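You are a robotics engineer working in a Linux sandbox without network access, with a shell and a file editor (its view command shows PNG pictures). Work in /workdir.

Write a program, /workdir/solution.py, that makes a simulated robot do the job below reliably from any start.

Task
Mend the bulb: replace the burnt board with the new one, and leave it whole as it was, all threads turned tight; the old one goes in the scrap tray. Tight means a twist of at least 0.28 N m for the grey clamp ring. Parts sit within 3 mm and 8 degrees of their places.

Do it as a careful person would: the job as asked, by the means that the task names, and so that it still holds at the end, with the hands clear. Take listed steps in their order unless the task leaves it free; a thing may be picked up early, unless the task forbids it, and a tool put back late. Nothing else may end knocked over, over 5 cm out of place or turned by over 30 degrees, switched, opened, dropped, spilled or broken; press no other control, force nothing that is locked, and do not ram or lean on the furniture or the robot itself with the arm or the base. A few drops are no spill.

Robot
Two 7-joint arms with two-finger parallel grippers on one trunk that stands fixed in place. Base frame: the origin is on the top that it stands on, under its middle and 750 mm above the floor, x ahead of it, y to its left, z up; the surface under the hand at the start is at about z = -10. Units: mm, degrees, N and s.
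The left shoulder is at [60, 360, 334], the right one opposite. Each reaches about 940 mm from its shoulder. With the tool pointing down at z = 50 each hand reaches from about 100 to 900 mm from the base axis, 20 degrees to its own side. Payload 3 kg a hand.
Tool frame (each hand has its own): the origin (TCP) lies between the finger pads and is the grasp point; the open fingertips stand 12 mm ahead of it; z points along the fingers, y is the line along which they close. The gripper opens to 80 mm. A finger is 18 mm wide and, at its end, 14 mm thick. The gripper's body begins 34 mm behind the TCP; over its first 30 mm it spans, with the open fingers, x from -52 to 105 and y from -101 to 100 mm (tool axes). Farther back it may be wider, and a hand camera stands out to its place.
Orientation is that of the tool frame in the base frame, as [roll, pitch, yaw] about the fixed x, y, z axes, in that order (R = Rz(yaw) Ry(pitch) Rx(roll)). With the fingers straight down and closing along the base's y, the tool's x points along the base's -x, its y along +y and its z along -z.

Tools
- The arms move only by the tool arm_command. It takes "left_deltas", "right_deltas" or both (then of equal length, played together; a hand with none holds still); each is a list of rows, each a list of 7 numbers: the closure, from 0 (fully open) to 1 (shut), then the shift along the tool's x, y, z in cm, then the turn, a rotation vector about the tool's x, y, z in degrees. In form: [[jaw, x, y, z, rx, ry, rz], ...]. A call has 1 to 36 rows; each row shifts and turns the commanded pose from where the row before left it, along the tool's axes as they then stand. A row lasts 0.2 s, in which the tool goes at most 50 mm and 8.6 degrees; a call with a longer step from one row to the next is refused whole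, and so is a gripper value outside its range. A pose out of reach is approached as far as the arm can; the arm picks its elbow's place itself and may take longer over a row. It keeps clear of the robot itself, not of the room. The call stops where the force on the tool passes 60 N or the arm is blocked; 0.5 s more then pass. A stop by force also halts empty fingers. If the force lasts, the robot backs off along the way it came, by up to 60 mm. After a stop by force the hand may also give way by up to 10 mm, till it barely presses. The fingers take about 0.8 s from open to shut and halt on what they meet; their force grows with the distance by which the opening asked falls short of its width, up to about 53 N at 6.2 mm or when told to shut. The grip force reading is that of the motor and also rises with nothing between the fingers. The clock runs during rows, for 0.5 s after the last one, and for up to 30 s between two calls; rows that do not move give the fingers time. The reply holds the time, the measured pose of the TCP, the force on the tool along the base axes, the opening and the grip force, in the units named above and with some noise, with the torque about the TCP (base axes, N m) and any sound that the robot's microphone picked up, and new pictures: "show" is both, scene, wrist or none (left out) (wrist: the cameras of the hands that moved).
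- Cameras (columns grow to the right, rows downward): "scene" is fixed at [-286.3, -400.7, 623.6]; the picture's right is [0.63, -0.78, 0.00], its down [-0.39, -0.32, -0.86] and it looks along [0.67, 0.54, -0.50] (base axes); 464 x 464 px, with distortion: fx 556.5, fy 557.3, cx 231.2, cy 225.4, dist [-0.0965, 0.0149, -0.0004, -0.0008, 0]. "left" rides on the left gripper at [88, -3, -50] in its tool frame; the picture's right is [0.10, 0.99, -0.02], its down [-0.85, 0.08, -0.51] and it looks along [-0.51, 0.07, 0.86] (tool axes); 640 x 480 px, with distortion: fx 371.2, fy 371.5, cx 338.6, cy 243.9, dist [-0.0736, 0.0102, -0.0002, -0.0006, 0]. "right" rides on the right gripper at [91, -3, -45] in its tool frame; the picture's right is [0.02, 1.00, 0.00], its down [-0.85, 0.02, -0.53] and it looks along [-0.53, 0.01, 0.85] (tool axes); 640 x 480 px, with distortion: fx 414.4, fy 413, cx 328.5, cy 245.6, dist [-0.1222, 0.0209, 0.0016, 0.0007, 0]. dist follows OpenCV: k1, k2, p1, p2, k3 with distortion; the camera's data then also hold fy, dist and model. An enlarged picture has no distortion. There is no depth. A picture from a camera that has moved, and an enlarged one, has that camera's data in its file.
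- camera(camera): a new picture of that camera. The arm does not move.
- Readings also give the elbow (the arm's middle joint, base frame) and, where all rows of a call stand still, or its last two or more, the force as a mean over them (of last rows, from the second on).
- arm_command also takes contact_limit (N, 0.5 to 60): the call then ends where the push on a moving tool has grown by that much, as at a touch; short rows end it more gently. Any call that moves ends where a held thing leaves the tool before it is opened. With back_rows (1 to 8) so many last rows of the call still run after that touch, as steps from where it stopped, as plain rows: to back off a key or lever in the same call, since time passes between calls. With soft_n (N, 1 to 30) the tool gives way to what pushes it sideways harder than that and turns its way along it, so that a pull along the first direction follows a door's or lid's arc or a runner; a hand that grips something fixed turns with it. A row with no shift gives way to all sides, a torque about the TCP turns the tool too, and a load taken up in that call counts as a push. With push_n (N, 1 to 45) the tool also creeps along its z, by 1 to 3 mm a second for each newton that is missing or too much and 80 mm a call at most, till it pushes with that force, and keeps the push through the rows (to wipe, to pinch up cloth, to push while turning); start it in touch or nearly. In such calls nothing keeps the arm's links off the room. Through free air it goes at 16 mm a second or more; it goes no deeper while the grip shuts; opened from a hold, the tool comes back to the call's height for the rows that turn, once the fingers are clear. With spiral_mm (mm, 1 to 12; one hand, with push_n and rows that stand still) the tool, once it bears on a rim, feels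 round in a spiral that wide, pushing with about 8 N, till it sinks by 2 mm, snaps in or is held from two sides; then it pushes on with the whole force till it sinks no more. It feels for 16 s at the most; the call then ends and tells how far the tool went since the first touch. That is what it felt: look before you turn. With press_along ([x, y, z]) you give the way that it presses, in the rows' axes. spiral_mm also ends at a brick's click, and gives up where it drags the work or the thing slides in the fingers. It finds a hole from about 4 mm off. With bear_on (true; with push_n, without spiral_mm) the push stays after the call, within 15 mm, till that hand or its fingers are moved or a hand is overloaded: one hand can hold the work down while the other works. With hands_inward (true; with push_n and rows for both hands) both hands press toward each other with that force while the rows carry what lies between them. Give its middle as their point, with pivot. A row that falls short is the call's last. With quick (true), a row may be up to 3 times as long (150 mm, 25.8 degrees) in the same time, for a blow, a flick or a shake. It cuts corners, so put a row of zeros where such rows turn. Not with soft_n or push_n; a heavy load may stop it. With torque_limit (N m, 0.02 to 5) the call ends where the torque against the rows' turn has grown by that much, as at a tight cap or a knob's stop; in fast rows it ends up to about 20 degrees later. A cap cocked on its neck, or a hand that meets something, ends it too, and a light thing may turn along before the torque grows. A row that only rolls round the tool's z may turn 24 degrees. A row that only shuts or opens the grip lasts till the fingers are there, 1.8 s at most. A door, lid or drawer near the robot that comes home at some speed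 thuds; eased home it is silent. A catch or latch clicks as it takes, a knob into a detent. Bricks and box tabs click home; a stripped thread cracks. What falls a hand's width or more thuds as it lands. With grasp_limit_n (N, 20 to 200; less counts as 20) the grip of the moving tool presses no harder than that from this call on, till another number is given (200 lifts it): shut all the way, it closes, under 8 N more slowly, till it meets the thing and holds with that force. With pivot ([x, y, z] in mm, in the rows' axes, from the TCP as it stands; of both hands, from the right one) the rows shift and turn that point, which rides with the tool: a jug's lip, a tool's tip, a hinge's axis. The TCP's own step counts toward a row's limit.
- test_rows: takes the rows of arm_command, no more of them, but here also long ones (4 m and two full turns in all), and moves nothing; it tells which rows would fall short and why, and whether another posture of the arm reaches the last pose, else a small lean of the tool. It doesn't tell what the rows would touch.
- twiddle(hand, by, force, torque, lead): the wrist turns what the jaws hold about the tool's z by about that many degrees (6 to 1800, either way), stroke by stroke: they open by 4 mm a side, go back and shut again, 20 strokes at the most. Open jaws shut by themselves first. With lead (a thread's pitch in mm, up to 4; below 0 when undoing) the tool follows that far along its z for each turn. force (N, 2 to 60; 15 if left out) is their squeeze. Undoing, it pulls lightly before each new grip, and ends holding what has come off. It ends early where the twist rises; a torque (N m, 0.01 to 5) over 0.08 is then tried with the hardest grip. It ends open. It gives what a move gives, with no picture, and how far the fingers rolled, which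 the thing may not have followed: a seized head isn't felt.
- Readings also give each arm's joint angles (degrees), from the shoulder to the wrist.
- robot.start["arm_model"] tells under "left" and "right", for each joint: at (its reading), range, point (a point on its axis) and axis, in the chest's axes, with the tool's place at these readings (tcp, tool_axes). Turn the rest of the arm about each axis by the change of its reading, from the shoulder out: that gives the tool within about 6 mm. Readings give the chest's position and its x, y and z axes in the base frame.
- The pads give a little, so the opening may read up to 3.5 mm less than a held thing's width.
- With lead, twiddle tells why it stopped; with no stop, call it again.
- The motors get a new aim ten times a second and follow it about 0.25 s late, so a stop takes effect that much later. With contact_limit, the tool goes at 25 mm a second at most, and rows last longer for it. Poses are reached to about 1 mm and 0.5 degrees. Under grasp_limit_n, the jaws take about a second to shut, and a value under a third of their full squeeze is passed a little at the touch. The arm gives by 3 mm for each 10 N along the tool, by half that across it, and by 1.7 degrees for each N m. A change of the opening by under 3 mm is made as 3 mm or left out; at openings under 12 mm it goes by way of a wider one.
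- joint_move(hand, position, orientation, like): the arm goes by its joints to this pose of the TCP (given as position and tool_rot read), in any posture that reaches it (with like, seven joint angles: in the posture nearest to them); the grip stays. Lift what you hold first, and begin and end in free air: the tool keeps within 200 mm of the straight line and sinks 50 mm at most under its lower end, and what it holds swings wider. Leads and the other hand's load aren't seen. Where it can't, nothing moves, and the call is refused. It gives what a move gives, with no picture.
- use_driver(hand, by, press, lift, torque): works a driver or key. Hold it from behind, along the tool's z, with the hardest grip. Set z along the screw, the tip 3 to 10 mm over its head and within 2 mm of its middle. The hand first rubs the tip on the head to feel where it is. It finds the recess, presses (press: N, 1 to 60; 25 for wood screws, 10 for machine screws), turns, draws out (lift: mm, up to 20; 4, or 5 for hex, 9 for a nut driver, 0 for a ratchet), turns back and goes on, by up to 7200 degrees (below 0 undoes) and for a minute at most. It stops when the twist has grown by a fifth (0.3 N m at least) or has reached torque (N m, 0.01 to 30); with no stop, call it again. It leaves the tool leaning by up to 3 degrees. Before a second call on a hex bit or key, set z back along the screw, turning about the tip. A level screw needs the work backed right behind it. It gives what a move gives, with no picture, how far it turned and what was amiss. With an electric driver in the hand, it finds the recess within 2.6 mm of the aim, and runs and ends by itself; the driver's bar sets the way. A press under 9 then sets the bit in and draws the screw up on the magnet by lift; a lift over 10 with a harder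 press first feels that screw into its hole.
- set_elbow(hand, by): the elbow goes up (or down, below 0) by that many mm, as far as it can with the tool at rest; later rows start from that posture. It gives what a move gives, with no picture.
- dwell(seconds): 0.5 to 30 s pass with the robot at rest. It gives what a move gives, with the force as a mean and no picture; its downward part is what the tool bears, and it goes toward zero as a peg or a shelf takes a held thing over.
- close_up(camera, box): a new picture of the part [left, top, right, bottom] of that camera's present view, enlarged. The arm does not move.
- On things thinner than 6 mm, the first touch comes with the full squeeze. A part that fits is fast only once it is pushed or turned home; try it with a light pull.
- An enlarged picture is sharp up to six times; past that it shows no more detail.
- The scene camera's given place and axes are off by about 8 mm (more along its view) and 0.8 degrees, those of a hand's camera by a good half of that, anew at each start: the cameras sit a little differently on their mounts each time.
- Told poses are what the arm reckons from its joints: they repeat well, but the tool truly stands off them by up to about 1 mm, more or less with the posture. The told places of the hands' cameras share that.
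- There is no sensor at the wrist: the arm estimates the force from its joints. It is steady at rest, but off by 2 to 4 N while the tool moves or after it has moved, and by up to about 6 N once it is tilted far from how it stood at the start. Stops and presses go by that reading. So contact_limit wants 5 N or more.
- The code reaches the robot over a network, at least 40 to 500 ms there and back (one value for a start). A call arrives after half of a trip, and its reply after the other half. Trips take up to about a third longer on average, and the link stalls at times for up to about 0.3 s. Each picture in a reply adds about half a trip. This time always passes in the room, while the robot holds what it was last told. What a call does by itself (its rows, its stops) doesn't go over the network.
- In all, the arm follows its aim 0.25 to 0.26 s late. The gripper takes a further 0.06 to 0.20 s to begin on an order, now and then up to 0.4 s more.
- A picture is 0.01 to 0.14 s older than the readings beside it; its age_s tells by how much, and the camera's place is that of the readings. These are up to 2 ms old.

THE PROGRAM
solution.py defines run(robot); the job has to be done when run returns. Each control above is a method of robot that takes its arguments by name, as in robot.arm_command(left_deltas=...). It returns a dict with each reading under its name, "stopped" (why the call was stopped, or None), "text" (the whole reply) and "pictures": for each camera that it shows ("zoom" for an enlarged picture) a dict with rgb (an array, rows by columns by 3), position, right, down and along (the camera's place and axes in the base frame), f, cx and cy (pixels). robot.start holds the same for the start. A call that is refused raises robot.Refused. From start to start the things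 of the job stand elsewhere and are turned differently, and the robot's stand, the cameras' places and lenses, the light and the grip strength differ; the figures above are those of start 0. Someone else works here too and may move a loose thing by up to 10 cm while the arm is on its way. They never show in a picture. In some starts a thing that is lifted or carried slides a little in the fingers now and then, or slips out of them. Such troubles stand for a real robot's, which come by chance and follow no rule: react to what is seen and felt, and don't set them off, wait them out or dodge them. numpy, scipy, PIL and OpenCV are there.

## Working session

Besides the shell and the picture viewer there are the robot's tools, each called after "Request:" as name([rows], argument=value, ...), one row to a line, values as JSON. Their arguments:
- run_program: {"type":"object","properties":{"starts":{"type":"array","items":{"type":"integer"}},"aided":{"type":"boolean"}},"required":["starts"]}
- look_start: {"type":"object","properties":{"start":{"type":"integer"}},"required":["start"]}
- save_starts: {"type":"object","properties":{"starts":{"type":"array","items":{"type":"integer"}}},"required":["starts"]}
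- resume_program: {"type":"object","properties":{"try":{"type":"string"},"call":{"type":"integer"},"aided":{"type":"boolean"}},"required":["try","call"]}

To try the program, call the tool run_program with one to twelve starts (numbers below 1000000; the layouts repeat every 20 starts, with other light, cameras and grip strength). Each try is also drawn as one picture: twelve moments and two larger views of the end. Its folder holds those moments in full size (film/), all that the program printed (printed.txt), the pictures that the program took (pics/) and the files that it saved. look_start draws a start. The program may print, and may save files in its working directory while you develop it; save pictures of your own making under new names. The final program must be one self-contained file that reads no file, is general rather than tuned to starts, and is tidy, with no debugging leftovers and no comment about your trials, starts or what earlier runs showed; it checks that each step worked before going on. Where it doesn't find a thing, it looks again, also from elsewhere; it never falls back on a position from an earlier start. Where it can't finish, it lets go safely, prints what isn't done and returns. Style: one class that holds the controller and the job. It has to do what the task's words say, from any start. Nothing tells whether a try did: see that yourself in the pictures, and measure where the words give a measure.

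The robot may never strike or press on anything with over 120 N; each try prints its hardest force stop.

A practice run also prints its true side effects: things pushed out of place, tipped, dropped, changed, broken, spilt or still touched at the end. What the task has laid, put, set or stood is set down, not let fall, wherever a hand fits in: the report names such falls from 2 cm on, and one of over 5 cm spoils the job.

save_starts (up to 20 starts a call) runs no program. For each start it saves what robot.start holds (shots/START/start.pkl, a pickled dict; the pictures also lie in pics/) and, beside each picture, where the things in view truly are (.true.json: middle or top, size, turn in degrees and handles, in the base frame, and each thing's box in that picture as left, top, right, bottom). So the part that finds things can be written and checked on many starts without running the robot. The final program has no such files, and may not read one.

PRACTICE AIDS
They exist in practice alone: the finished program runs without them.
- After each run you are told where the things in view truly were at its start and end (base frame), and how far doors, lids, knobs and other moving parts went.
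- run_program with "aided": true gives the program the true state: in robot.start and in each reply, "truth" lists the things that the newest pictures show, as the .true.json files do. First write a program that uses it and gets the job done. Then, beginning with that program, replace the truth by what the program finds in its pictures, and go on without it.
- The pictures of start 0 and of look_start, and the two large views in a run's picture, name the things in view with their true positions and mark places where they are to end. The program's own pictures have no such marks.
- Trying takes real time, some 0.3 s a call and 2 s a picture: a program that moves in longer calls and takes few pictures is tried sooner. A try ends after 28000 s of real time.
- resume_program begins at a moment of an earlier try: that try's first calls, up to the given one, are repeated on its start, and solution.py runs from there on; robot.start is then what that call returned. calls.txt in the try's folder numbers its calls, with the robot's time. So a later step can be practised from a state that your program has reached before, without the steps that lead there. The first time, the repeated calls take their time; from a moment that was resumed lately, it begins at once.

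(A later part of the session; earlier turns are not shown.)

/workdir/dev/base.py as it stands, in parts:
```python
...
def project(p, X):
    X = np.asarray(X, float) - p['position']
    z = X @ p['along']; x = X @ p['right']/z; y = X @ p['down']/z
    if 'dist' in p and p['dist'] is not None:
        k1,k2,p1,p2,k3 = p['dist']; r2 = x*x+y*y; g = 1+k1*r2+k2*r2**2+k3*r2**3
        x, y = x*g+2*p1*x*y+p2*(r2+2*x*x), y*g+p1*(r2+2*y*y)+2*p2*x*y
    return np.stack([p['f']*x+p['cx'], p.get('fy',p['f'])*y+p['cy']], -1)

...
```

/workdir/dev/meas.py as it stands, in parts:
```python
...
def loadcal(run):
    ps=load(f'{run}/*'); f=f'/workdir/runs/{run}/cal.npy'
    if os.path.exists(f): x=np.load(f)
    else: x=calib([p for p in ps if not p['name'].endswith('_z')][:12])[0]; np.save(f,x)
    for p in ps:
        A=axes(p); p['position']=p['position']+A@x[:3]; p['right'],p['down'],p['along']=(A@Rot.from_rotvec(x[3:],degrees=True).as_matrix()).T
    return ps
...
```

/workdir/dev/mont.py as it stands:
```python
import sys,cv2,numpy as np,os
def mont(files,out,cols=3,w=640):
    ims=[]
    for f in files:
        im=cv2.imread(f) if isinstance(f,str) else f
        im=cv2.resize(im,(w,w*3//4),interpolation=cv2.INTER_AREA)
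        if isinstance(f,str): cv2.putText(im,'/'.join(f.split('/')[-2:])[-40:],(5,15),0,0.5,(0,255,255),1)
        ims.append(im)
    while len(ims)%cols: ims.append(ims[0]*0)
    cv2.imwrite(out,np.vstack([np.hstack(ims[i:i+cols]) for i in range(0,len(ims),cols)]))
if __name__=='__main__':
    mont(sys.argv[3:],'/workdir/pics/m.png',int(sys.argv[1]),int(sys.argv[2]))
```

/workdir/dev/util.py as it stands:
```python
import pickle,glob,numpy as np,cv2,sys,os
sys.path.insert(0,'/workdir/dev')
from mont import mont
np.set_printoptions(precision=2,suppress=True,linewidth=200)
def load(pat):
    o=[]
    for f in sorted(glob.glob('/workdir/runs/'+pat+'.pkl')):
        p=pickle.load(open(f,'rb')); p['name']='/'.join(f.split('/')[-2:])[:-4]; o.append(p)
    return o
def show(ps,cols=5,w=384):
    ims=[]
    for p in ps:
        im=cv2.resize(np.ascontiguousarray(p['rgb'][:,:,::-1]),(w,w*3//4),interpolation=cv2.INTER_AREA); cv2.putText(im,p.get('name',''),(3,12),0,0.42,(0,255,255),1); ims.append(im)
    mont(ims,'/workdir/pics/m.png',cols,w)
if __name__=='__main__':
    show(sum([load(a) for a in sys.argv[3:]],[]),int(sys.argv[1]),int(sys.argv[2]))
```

View /workdir/pics/m.png

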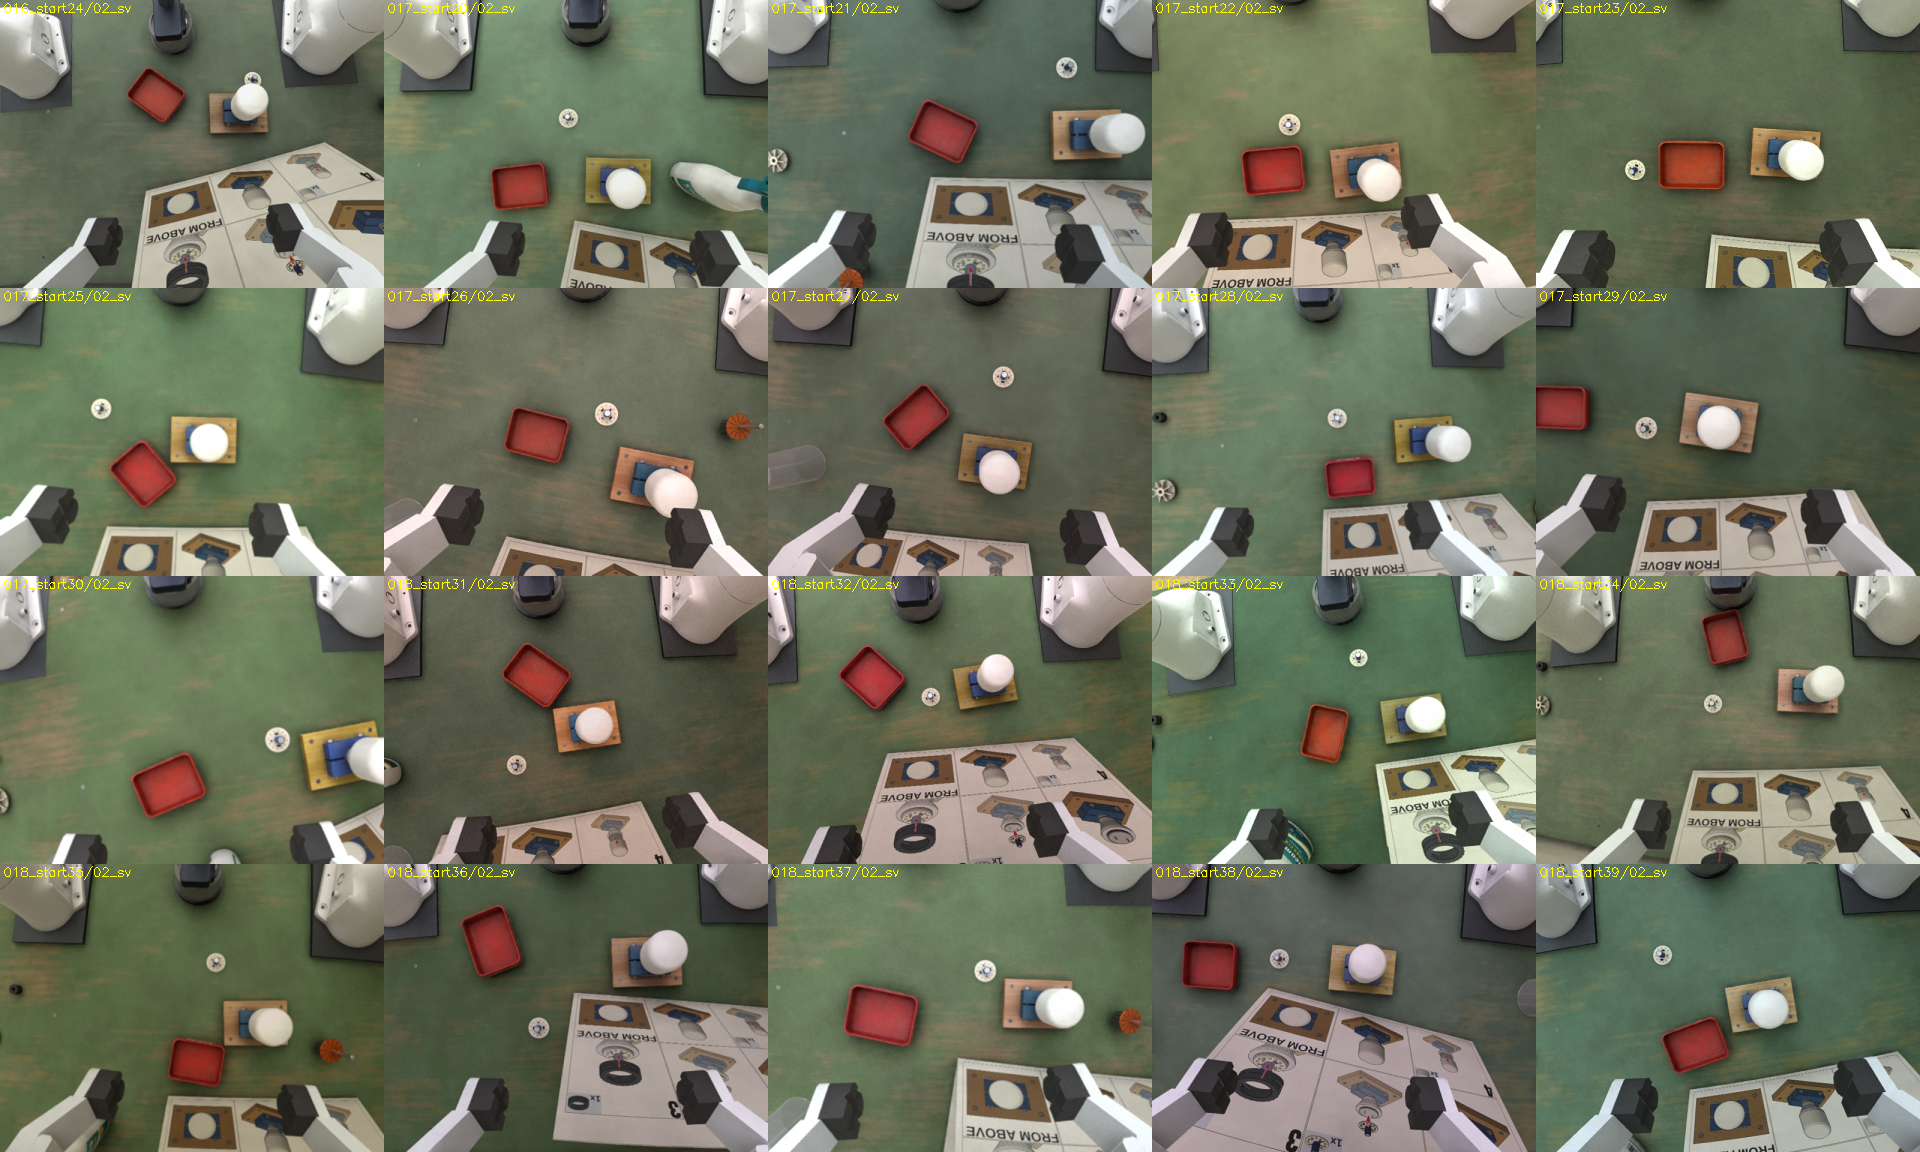

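```bash
cd /workdir/dev; cat > col0.py <<'E'
from util import *
from base import project
from s1 import rot
runs=sorted(r.split('/')[-1] for r in glob.glob('../runs/01[678]*'))
def col(p,X):
    u=project(p,X); ok=(u[:,0]>2)&(u[:,0]<637)&(u[:,1]>2)&(u[:,1]<477)
    if ok.sum()<2: return np.full(3,np.nan)
    L=p['L'][u[ok,1].astype(int),u[ok,0].astype(int)]; return np.median(L,0)
for r in runs:
    ps=load(r+'/*sv'); T=ps[-1]['truth']; d=T['white bulb dome']; c=np.array(d['centre']); zt=T['leaflet']['foot_top_z'][0]; O=[]
    for p in ps:
        L=np.log(cv2.GaussianBlur(p['rgb'].astype(np.float32),(0,0),1.2)+4); p['L']=L=np.dstack([L[...,1]-L[...,0],L[...,1]-L[...,2],L.mean(2)])
        F=L.reshape(-1,3)[::7]; H,e0,e1=np.histogram2d(F[:,0],F[:,1],bins=(100,100),range=((-.4,.8),(-.4,.8)))
        lum=np.median(F[:,2]); tb=np.median(F[abs(F[:,2]-np.percentile(F[:,2],35))<0.2],0)
        br=F[(F[:,2]>tb[2]+0.5)&(p['rgb'].reshape(-1,3)[::7].max(1)<245)]; w=np.median(br,0)
        rng=np.random.default_rng(0); j=rng.uniform(-1,1,(30,3))*[1,1,0]
        O.append([w,tb-w,col(p,[c[0],c[1],d['foot_top_z'][1]]+j*12)-w,col(p,np.array([[c[0]+a,c[1]+b,zt+14] for a in(-36,0,36) for b in(-55,55)]))-w,col(p,np.array([[c[0]+a,c[1]+b,zt+36] for a in(-15,15) for b in(-25,25)]))-w,col(p,[*T['scrap tray']['centre'][:2],zt+4]+j*20)-w])
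    O=np.array(O); m=np.nanmedian(O,0); print(r[-2:],'w',m[0],O[:,0].std(0)[:2],'tab',m[1],O[:,1].std(0)[:2],'dome',m[2],'wood',m[3],'vice',m[4],'tray',m[5])
print({k:(v['size'],v['foot_top_z']) for r in runs for k,v in load(r+'/10_sv')[0]['truth'].items()})
E
python3 col0.py | sed 's/  */ /g'
```

```text
24 w [-0.02 0.09 5.27] [0. 0.] tab [ 0.11 0.1 -0.66] [0.03 0.01] dome [ 0.02 -0.07 0.25] wood [-0.16 0.14 -0.41] vice [ 0.15 -0.16 -0.62] tray [-0.81 0.1 -0.71]
20 w [0. 0.06 5.33] [0.01 0.03] tab [ 0.17 0.18 -0.64] [0.01 0.02] dome [-0. -0. 0.18] wood [-0.08 0.36 -0.54] vice [ 0.09 -0.25 -0.61] tray [-0.95 0.13 -0.87]
21 w [0. 0.05 5.2 ] [0. 0.] tab [ 0.16 0.1 -0.68] [0.01 0.01] dome [ 0.02 -0.04 0.2 ] wood [-0.18 0.21 -0.27] vice [ 0.16 -0.18 -0.52] tray [-0.89 -0.02 -0.76]
22 w [-0.08 0.1 5.29] [0.01 0.01] tab [ 0.15 0.24 -0.58] [0.02 0.02] dome [ 0.02 -0.04 0.18] wood [-0.23 0.2 -0.45] vice [ 0.22 -0.18 -0.6 ] tray [-1. 0.05 -0.86]
23 w [0.01 0.15 5.2 ] [0.01 0.02] tab [ 0.11 0.16 -0.71] [0.01 0.02] dome [-0.01 -0.08 0.41] wood [-0.25 0.34 -0.5 ] vice [ 0.25 -0.28 -0.63] tray [-0.92 0.41 -0.83]
25 w [-0.01 0.11 5.27] [0. 0.] tab [ 0.19 0.21 -0.66] [0.01 0.02] dome [ 0.02 -0.1 0.23] wood [-0.13 0.35 -0.36] vice [ 0.14 -0.23 -0.48] tray [-0.95 0. -0.76]
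26 w [-0.11 0.07 5.23] [0.01 0.02] tab [ 0.12 0.12 -0.62] [0.01 0.02] dome [ 0.01 -0.03 0.24] wood [-0.29 0.22 -0.43] vice [ 0.2 -0.15 -0.44] tray [-0.79 0.1 -0.8 ]
27 w [-0.11 0.05 5.23] [0.01 0.03] tab [ 0.14 0.13 -0.66] [0.01 0.02] dome [ 0.01 -0.04 0.2 ] wood [-0.14 0.33 -0.56] vice [ 0.12 -0.21 -0.58] tray [-0.87 0.01 -0.77]
28 w [-0.02 0.04 5.26] [0.01 0.01] tab [ 0.17 0.18 -0.57] [0.01 0.01] dome [ 0.02 -0.04 0.22] wood [-0.12 0.5 -0.5 ] vice [ 0.15 -0.3 -0.82] tray [-1.18 -0.18 -0.9 ]
29 w [-0.05 0.07 5.16] [0.01 0.01] tab [ 0.2 0.15 -0.78] [0.01 0.02] dome [ 0.03 -0.04 0.3 ] wood [-0.14 0.15 -0.22] vice [ 0.12 -0.13 -0.36] tray [-0.88 0.01 -0.67]
30 w [-0.03 0.04 5.31] [0.01 0.02] tab [ 0.16 0.28 -0.64] [0.01 0.02] dome [ 0.01 -0.02 0.2 ] wood [-0.16 0.55 -0.37] vice [ 0.13 -0.27 -0.48] tray [-0.96 0.1 -0.8 ]
31 w [-0.13 0.08 5.14] [0.01 0.01] tab [ 0.15 0.15 -0.76] [0.01 0.01] dome [ 0.03 -0.04 0.27] wood [-0.28 0.33 -0.31] vice [ 0.26 -0.21 -0.48] tray [-0.86 0.11 -0.72]
32 w [-0.11 0.05 5.19] [0. 0.] tab [ 0.22 0.26 -0.69] [0.04 0.03] dome [ 0.04 -0.05 0.31] wood [-0.12 0.46 -0.53] vice [ 0.11 -0.21 -0.52] tray [-0.96 -0.08 -0.65]
33 w [0.04 0.13 5.26] [0.01 0.01] tab [ 0.24 0.16 -0.73] [0.02 0.01] dome [-0.04 -0.12 0.29] wood [-0.07 0.34 -0.42] vice [ 0.08 -0.28 -0.62] tray [-0.91 0.33 -0.79]
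34 w [-0.02 0.12 5.22] [0. 0.] tab [ 0.12 0.13 -0.61] [0.01 0.01] dome [ 0.02 -0.04 0.24] wood [-0.22 0.06 -0.23] vice [ 0.2 -0.13 -0.61] tray [-0.84 0.02 -0.82]
35 w [-0.06 0.16 5.09] [0.01 0.03] tab [ 0.18 0.28 -0.68] [0.02 0.03] dome [ 0.01 -0.04 0.26] wood [-0.21 0.22 -0.31] vice [ 0.16 -0.17 -0.51] tray [-1.14 0.12 -0.94]
36 w [-0.07 0.04 5.02] [0.01 0.01] tab [ 0.2 0.26 -0.73] [0.02 0.02] dome [ 0.02 -0.05 0.35] wood [-0.2 0.19 -0.27] vice [ 0.24 -0.26 -0.62] tray [-0.89 0.04 -0.66]
37 w [-0.01 0.06 5.25] [0.01 0.02] tab [ 0.14 0.22 -0.65] [0.01 0.02] dome [ 0.01 -0.04 0.24] wood [-0.23 0.16 -0.41] vice [ 0.21 -0.16 -0.55] tray [-0.93 -0.04 -0.77]
38 w [-0.09 -0.01 5.15] [0. 0.] tab [ 0.17 0.1 -0.63] [0.01 0.02] dome [ 0.01 -0.04 0.24] wood [-0.08 0.29 -0.28] vice [ 0.1 -0.22 -0.5 ] tray [-0.91 -0.01 -0.78]
39 w [0.02 0.05 5.2 ] [0.01 0.01] tab [ 0.22 0.16 -0.69] [0.01 0.02] dome [ 0.01 -0.05 0.26] wood [-0.13 0.22 -0.25] vice [ 0.13 -0.2 -0.49] tray [-1.02 0.04 -0.87]
{'new board': ([40.0, 40.0, 21.0], [-7.0, 14.0]), 'white bulb dome': ([58.0, 58.0, 48.0], [76.0, 124.0]), 'leaflet': ([448.0, 206.0, 283.0], [-7.0, 277.0]), 'frosted plastic cup': ([82.0, 82.0, 126.0], [-8.0, 118.0]), 'copper armature': ([44.0, 44.0, 102.0], [-1.0, 102.0]), 'scrap tray': ([118.0, 86.0, 23.0], [-7.0, 16.0]), 'spray bottle': ([111.0, 58.0, 270.0], [-7.0, 263.0]), 'cooling fan': ([51.0, 51.0, 20.0], [-7.0, 14.0]), 'black pulley': ([22.0, 22.0, 13.0], [-1.0, 13.0]), 'steel motor can': ([60.0, 60.0, 57.0], [-1.0, 57.0])}
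```

```bash
cd /workdir/dev; cat > col1.py <<'E'
from meas import *
for s in (1,2,4,9):
    ps=loadcal(f'012_start{s}'); W=[]
    def LL(p):
        L=np.log(cv2.GaussianBlur(p['rgb'].astype(np.float32),(0,0),1.2)+4); return np.dstack([L[...,1]-L[...,0],L[...,1]-L[...,2],L.mean(2)])
    for p in ps[:11]:
        F=LL(p).reshape(-1,3)[::7]; tb=np.median(F[abs(F[:,2]-np.percentile(F[:,2],35))<0.2],0); W.append([np.median(F[(F[:,2]>tb[2]+0.5)&(p['rgb'].reshape(-1,3)[::7].max(1)<245)],0),tb])
    w,t=np.median(W,0); print(s,'w',w,'t',t-w)
    for p in ps:
        n=p['name'].split('/')[1][3:]
        if n in('tray','ring','ring_lo','ring_hi','old','new_lo','dome_lo'):
            L=LL(p); F=L.reshape(-1,3)[::7]; tb=np.median(F[np.linalg.norm(F[:,:2]-t[:2],axis=1)<0.1],0); o=np.r_[w[:2],tb[2]]
            key,r,top={'tr':('burnt',18,0),'ri':('ring',21,1),'ol':('burnt',18,0),'ne':('new board',18.3,0),'do':('dome',15,1)}[n[:2]]
            T=[v for k,v in p['truth'].items() if key in k][0]; an=np.arange(0,6.28,.2)
            u=project(p,np.c_[T['centre'][0]+r*np.cos(an),T['centre'][1]+r*np.sin(an),0*an+T['foot_top_z'][top]+1.5*(1-top)]).astype(int); u=u[(u>0).all(1)&(u<[640,480]).all(1)]
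            c=L[u[:,1],u[:,0]]-o; print('  ',n,'tab',tb-np.r_[w[:2],t[2]],key,np.median(c,0),c.std(0))
    p,z=ps[11],ps[12]; print(p['along'],z['along'],z['f'],z['cx'],z['cy'],[k for k in z if k not in('rgb','truth')])
E
python3 col1.py | sed 's/  */ /g'; python3 util.py 3 640 '012_start9/*ring_lo_z' '012_start9/*ring_d_z' '012_start9/*dome_lo_z' '012_start9/*old_z' '012_start9/*new_a_z' '012_start9/*dome_f'
```

```text
1 w [-0.07 0.04 5.08] t [ 0.21 0.15 -0.81]
 ring tab [ 0.23 0.18 -0.08] ring [ 0.06 -0.1 0.12] [0.01 0.01 0.04]
 old tab [ 0.23 0.17 -0.14] burnt [-0.27 0.3 -0.02] [0.08 0.11 0.25]
 tray tab [0.22 0.14 0.04] burnt [-0.3 0.27 -0.08] [0.02 0.07 0.08]
 new_lo tab [ 0.23 0.15 -0.03] new board [ 0.02 -0.02 1. ] [0.01 0.01 0.06]
[ 0.46 0.33 -0.82] [ 0.46 0.33 -0.82] 881.2 378.3 188.9 ['position', 'right', 'down', 'along', 'f', 'cx', 'cy', 'age_s', 'pose', 'width', 'q', 'name']
2 w [-0.11 0.02 5.26] t [ 0.18 0.12 -0.59]
 ring tab [ 0.18 0.14 -0.14] ring [ 0.03 -0.1 -0.12] [0.01 0.01 0.05]
 old tab [ 0.18 0.14 -0.15] burnt [-0.19 0.39 -0.34] [0.05 0.13 0.2 ]
 tray tab [ 0.18 0.12 -0.08] burnt [-0.22 0.39 -0.42] [0.02 0.08 0.09]
 new_lo tab [ 0.19 0.13 -0.12] new board [ 0.01 -0.04 0.75] [0. 0.01 0.15]
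 new_lo tab [ 0.2 0.13 -0.15] new board [ 0.01 -0.02 0.68] [0.03 0.11 0.27]
 ring_hi tab [0.19 0.12 0.03] ring [ 0.04 -0.11 -0.08] [0. 0. 0.01]
 ring_lo tab [ 0.19 0.13 -0.07] ring [ 0.03 -0.11 -0.23] [0.01 0.01 0.06]
 dome_lo tab [ 0.19 0.13 -0.15] dome [ 0. -0.02 0.64] [0. 0.01 0.06]
[ 0.44 0.22 -0.87] [ 0.44 0.22 -0.87] 866.6 248.7 64.0 ['position', 'right', 'down', 'along', 'f', 'cx', 'cy', 'age_s', 'pose', 'width', 'q', 'name']
4 w [-0.05 0.1 5.17] t [ 0.17 0.16 -0.59]
 ring tab [ 0.19 0.17 -0.06] ring [ 0.03 -0.11 -0.2 ] [0. 0.01 0.07]
 old tab [ 0.19 0.17 -0.05] burnt [-0.19 0.37 -0.45] [0.03 0.08 0.36]
 tray tab [0.19 0.16 0.01] burnt [-0.18 0.32 -0.41] [0.01 0.06 0.08]
 new_lo tab [ 0.19 0.17 -0.07] new board [ 0.01 -0.02 0.49] [0.03 0.19 0.27]
[ 0.53 -0.25 -0.81] [ 0.53 -0.25 -0.81] 876.2 284.5 193.2 ['position', 'right', 'down', 'along', 'f', 'cx', 'cy', 'age_s', 'pose', 'width', 'q', 'name']
9 w [-0.05 0.09 5.22] t [ 0.22 0.25 -0.7 ]
 ring tab [ 0.23 0.26 -0.09] ring [ 0.05 -0.11 -0.09] [0.01 0.01 0.06]
 old tab [ 0.23 0.27 -0.16] burnt [-0.25 0.43 -0.28] [0.07 0.14 0.22]
 tray tab [ 0.23 0.26 -0.07] burnt [-0.26 0.38 -0.29] [0.02 0.11 0.14]
 new_lo tab [ 0.2 0.24 -0.12] new board [ 0.01 -0.02 0.69] [0.07 0.22 0.4 ]
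 ring_hi tab [ 0.24 0.29 -0.15] ring [ 0.05 -0.11 0.09] [0. 0.01 0.02]
 ring_lo tab [ 0.25 0.29 -0.21] ring [ 0.05 -0.11 -0.05] [0.01 0.01 0.06]
 dome_lo tab [ 0.24 0.26 -0.16] dome [ 0.01 -0.03 0.81] [0.01 0.01 0.05]
[ 0.54 0.29 -0.79] [ 0.54 0.29 -0.79] 932.6 266.0 213.1 ['position', 'right', 'down', 'along', 'f', 'cx', 'cy', 'age_s', 'pose', 'width', 'q', 'name']
```

View /workdir/pics/m.png

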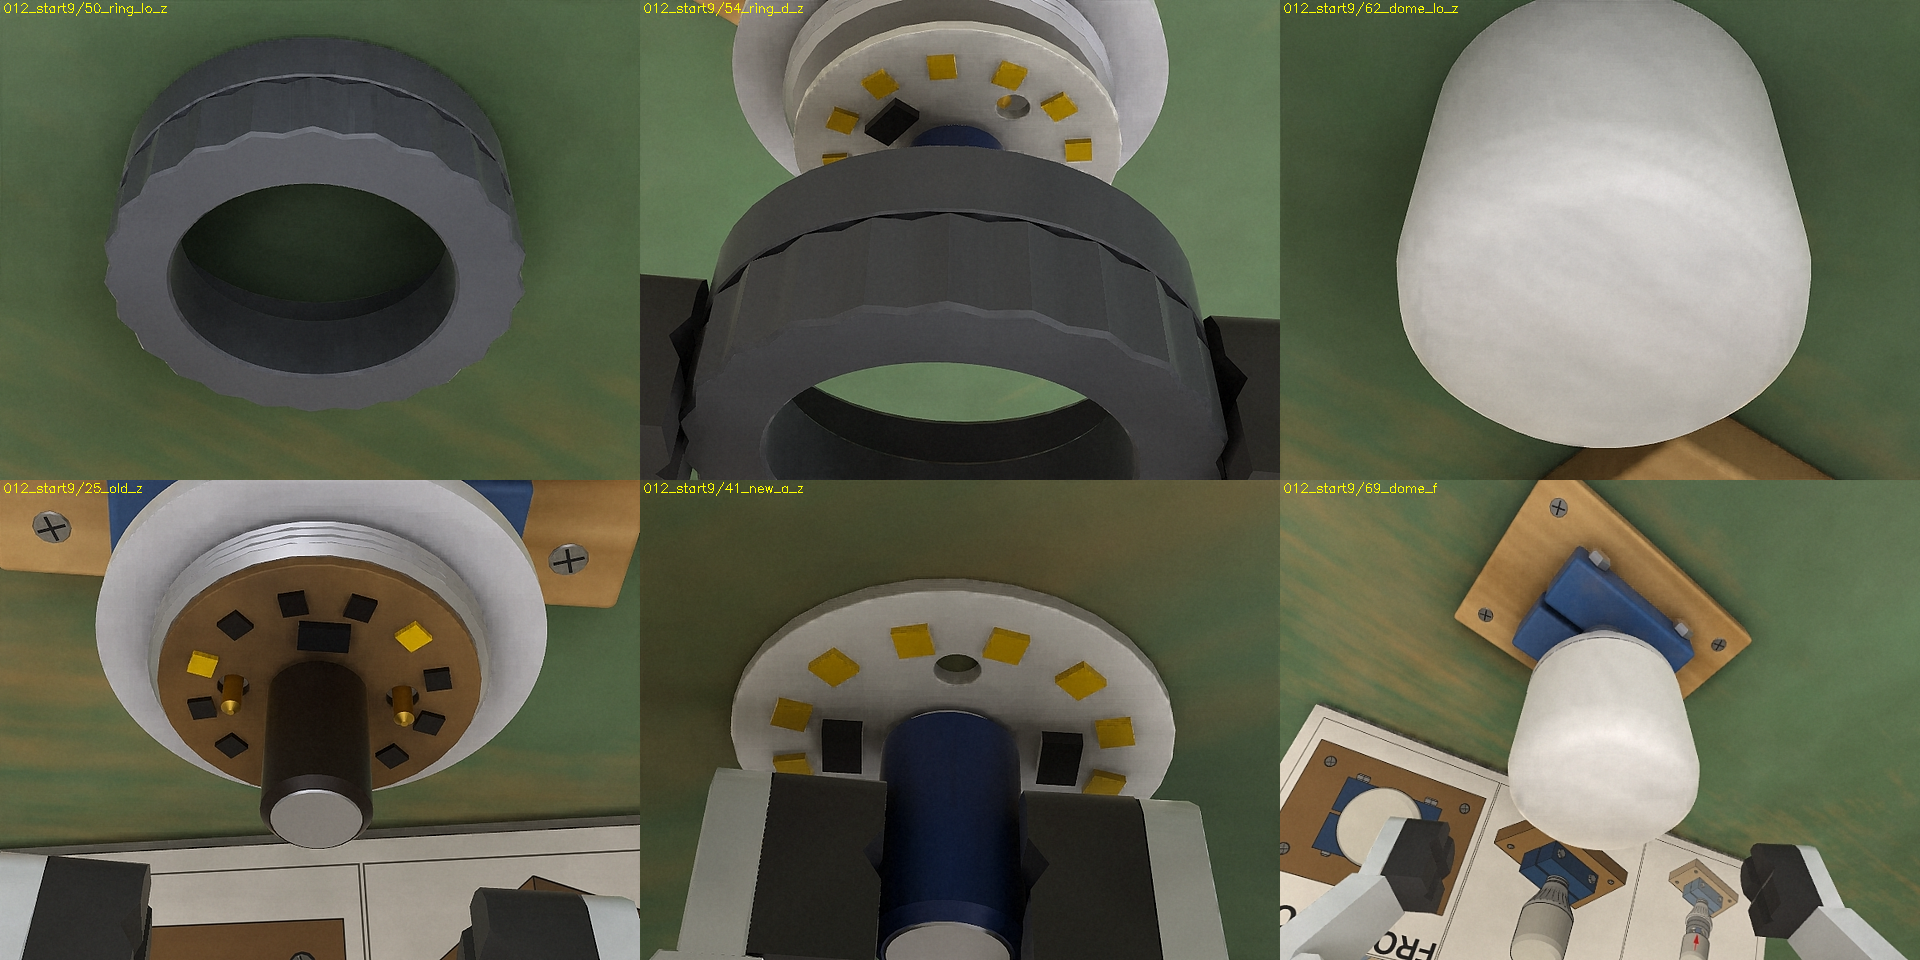

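```bash
cd /workdir/dev; grep -A9 "HELD new_b" ../runs/012_start9/log.txt | cut -c1-330; grep -B2 "RINGON" ../runs/012_start9/log.txt | cut -c1-300; python3 - <<'E'
from util import *
for p in load('012_start9/[4-7]*'):
    if not p['name'].endswith('_z'): t=p['truth']['new board']; print(p['name'][11:],t['centre'],t['foot_top_z'],t['yaw'],t['tilt'])
print(load('012_start9/24*')[0]['truth']['burnt board'] if 'burnt board' in p['truth'] else list(p['truth']))
E
```

```text
HELD new_b [ 0.6  0.3 11.1] tilt 0 yaw 181.1 w 11.5
go [323.  32. 120.] e=[-0.6 -1.  -1. ] t 139.4 [322.4, 31.0, 119.0] [179.8, -0.1, -96.1] F [-0.5, 0.6, -0.3] M [-0.1, -0.06, -0.19] w 11.5 45.0  []
go [323.  32.  97.] e=[-0.1 -0.7  0. ] t 141.7 [322.9, 31.3, 110.1] [179.8, -0.1, -96.1] F [0.5, 0.5, 2.0] M [-0.14, 0.06, -0.07] w 11.5 45.4 STOP ['stopped in row 8 (right hand): the force on the tool changed by as much as was asked; the ']
HELD new_c [ 1.4  0.7 10.1] tilt 0 yaw 181.1 w 11.5
SEAT {'name': 'new board', 'centre': [322.0, 30.0, 100.0], 'size': [41.0, 41.0, 22.0], 'yaw': 85.0, 'tilt': 0, 'foot_top_z': [89.0, 111.0]}
grip 0.6 t 143.3 [323.0, 31.3, 110.0] [179.8, -0.1, -96.1] F [0.4, 0.5, 1.7] M [-0.15, 0.03, -0.06] w 31.7 0.1  []
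go [323.  32. 127.] e=[-0.4 -0.7 -0.2] t 144.3 [322.6, 31.3, 126.8] [179.8, -0.1, -96.1] F [-0.1, 1.3, -1.9] M [-0.17, 0.01, -0.22] w 31.7 0.0  []
go [323.  32. 152.] e=[-0.4 -1.  -0.2] t 146.2 [322.6, 31.0, 151.8] [179.8, 0.0, -96.1] F [-0.5, 0.8, -0.2] M [-0.12, -0.09, -0.19] w 79.7 0.1  []
go [330. 220. 152.] e=[ 0.  -0.9 -0.8] t 148.4 [330.0, 219.1, 151.2] [-179.7, -0.3, -150.1] F [0.3, 0.2, -0.1] M [-0.05, -0.07, -0.22] w 79.7 0.0  []
go [330. 220. 152.] e=[ 0.  -1.  -0.7] t 149.6 [330.0, 219.0, 151.3] [-179.8, -0.2, -150.0] F [0.3, 0.2, -0.2] M [-0.07, -0.09, -0.22] w 79.7 0.0  []
go [323.6  30.8  87. ] e=[ 0.  -0.1  0. ] t 166.8 [323.6, 30.7, 95.1] [-179.8, 0.0, -60.3] F [0.4, 0.7, 0.7] M [-0.13, -0.07, -0.39] w 51.4 44.4 STOP ['stopped in row 16 (right hand): the force on the tool changed by as much as was asked; the']
HELD ring_e [-1.4 -0.1  7.1] tilt 0 yaw 206.3 w 51.4
RINGON {'name': 'grey clamp ring', 'centre': [323.0, 32.0, 88.0], 'size': [52.0, 52.0, 17.0], 'yaw': 146.0, 'tilt': 0, 'foot_top_z': [79.0, 97.0]}
40_new_a [341.0, -105.0, 3.0] [-8.0, 14.0] 141.0 0
42_new_b [322.0, 30.0, 110.0] [100.0, 121.0] 85.0 0
44_new_c [322.0, 30.0, 100.0] [89.0, 111.0] 85.0 0
46_new_in [322.0, 31.0, 100.0] [89.0, 110.0] 85.0 0
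48_ring_hi [322.0, 31.0, 100.0] [89.0, 110.0] 85.0 0
49_ring_lo [322.0, 31.0, 100.0] [89.0, 110.0] 85.0 0
51_ring_c [322.0, 31.0, 100.0] [89.0, 110.0] 85.0 0
53_ring_d [322.0, 31.0, 100.0] [89.0, 110.0] 85.0 0
55_ring_e [323.0, 32.0, 93.0] [83.0, 104.0] 86.0 0
57_ring_f [323.0, 32.0, 93.0] [83.0, 104.0] 85.0 0
58_ring_g [323.0, 32.0, 93.0] [83.0, 104.0] 85.0 0
60_dome_hi [323.0, 32.0, 93.0] [83.0, 104.0] 85.0 0
61_dome_lo [323.0, 32.0, 93.0] [83.0, 104.0] 85.0 0
63_dome_c [323.0, 32.0, 93.0] [83.0, 104.0] 85.0 0
65_dome_d [323.0, 32.0, 93.0] [83.0, 104.0] 85.0 0
67_dome_e [323.0, 32.0, 93.0] [83.0, 104.0] 85.0 0
69_dome_f [323.0, 32.0, 93.0] [83.0, 104.0] 85.0 0
70_end [323.0, 32.0, 93.0] [83.0, 104.0] 85.0 0
{'name': 'burnt board', 'centre': [323.0, 32.0, 93.0], 'size': [41.0, 41.0, 22.0], 'yaw': -95.0, 'tilt': 0, 'foot_top_z': [83.0, 104.0]}
```

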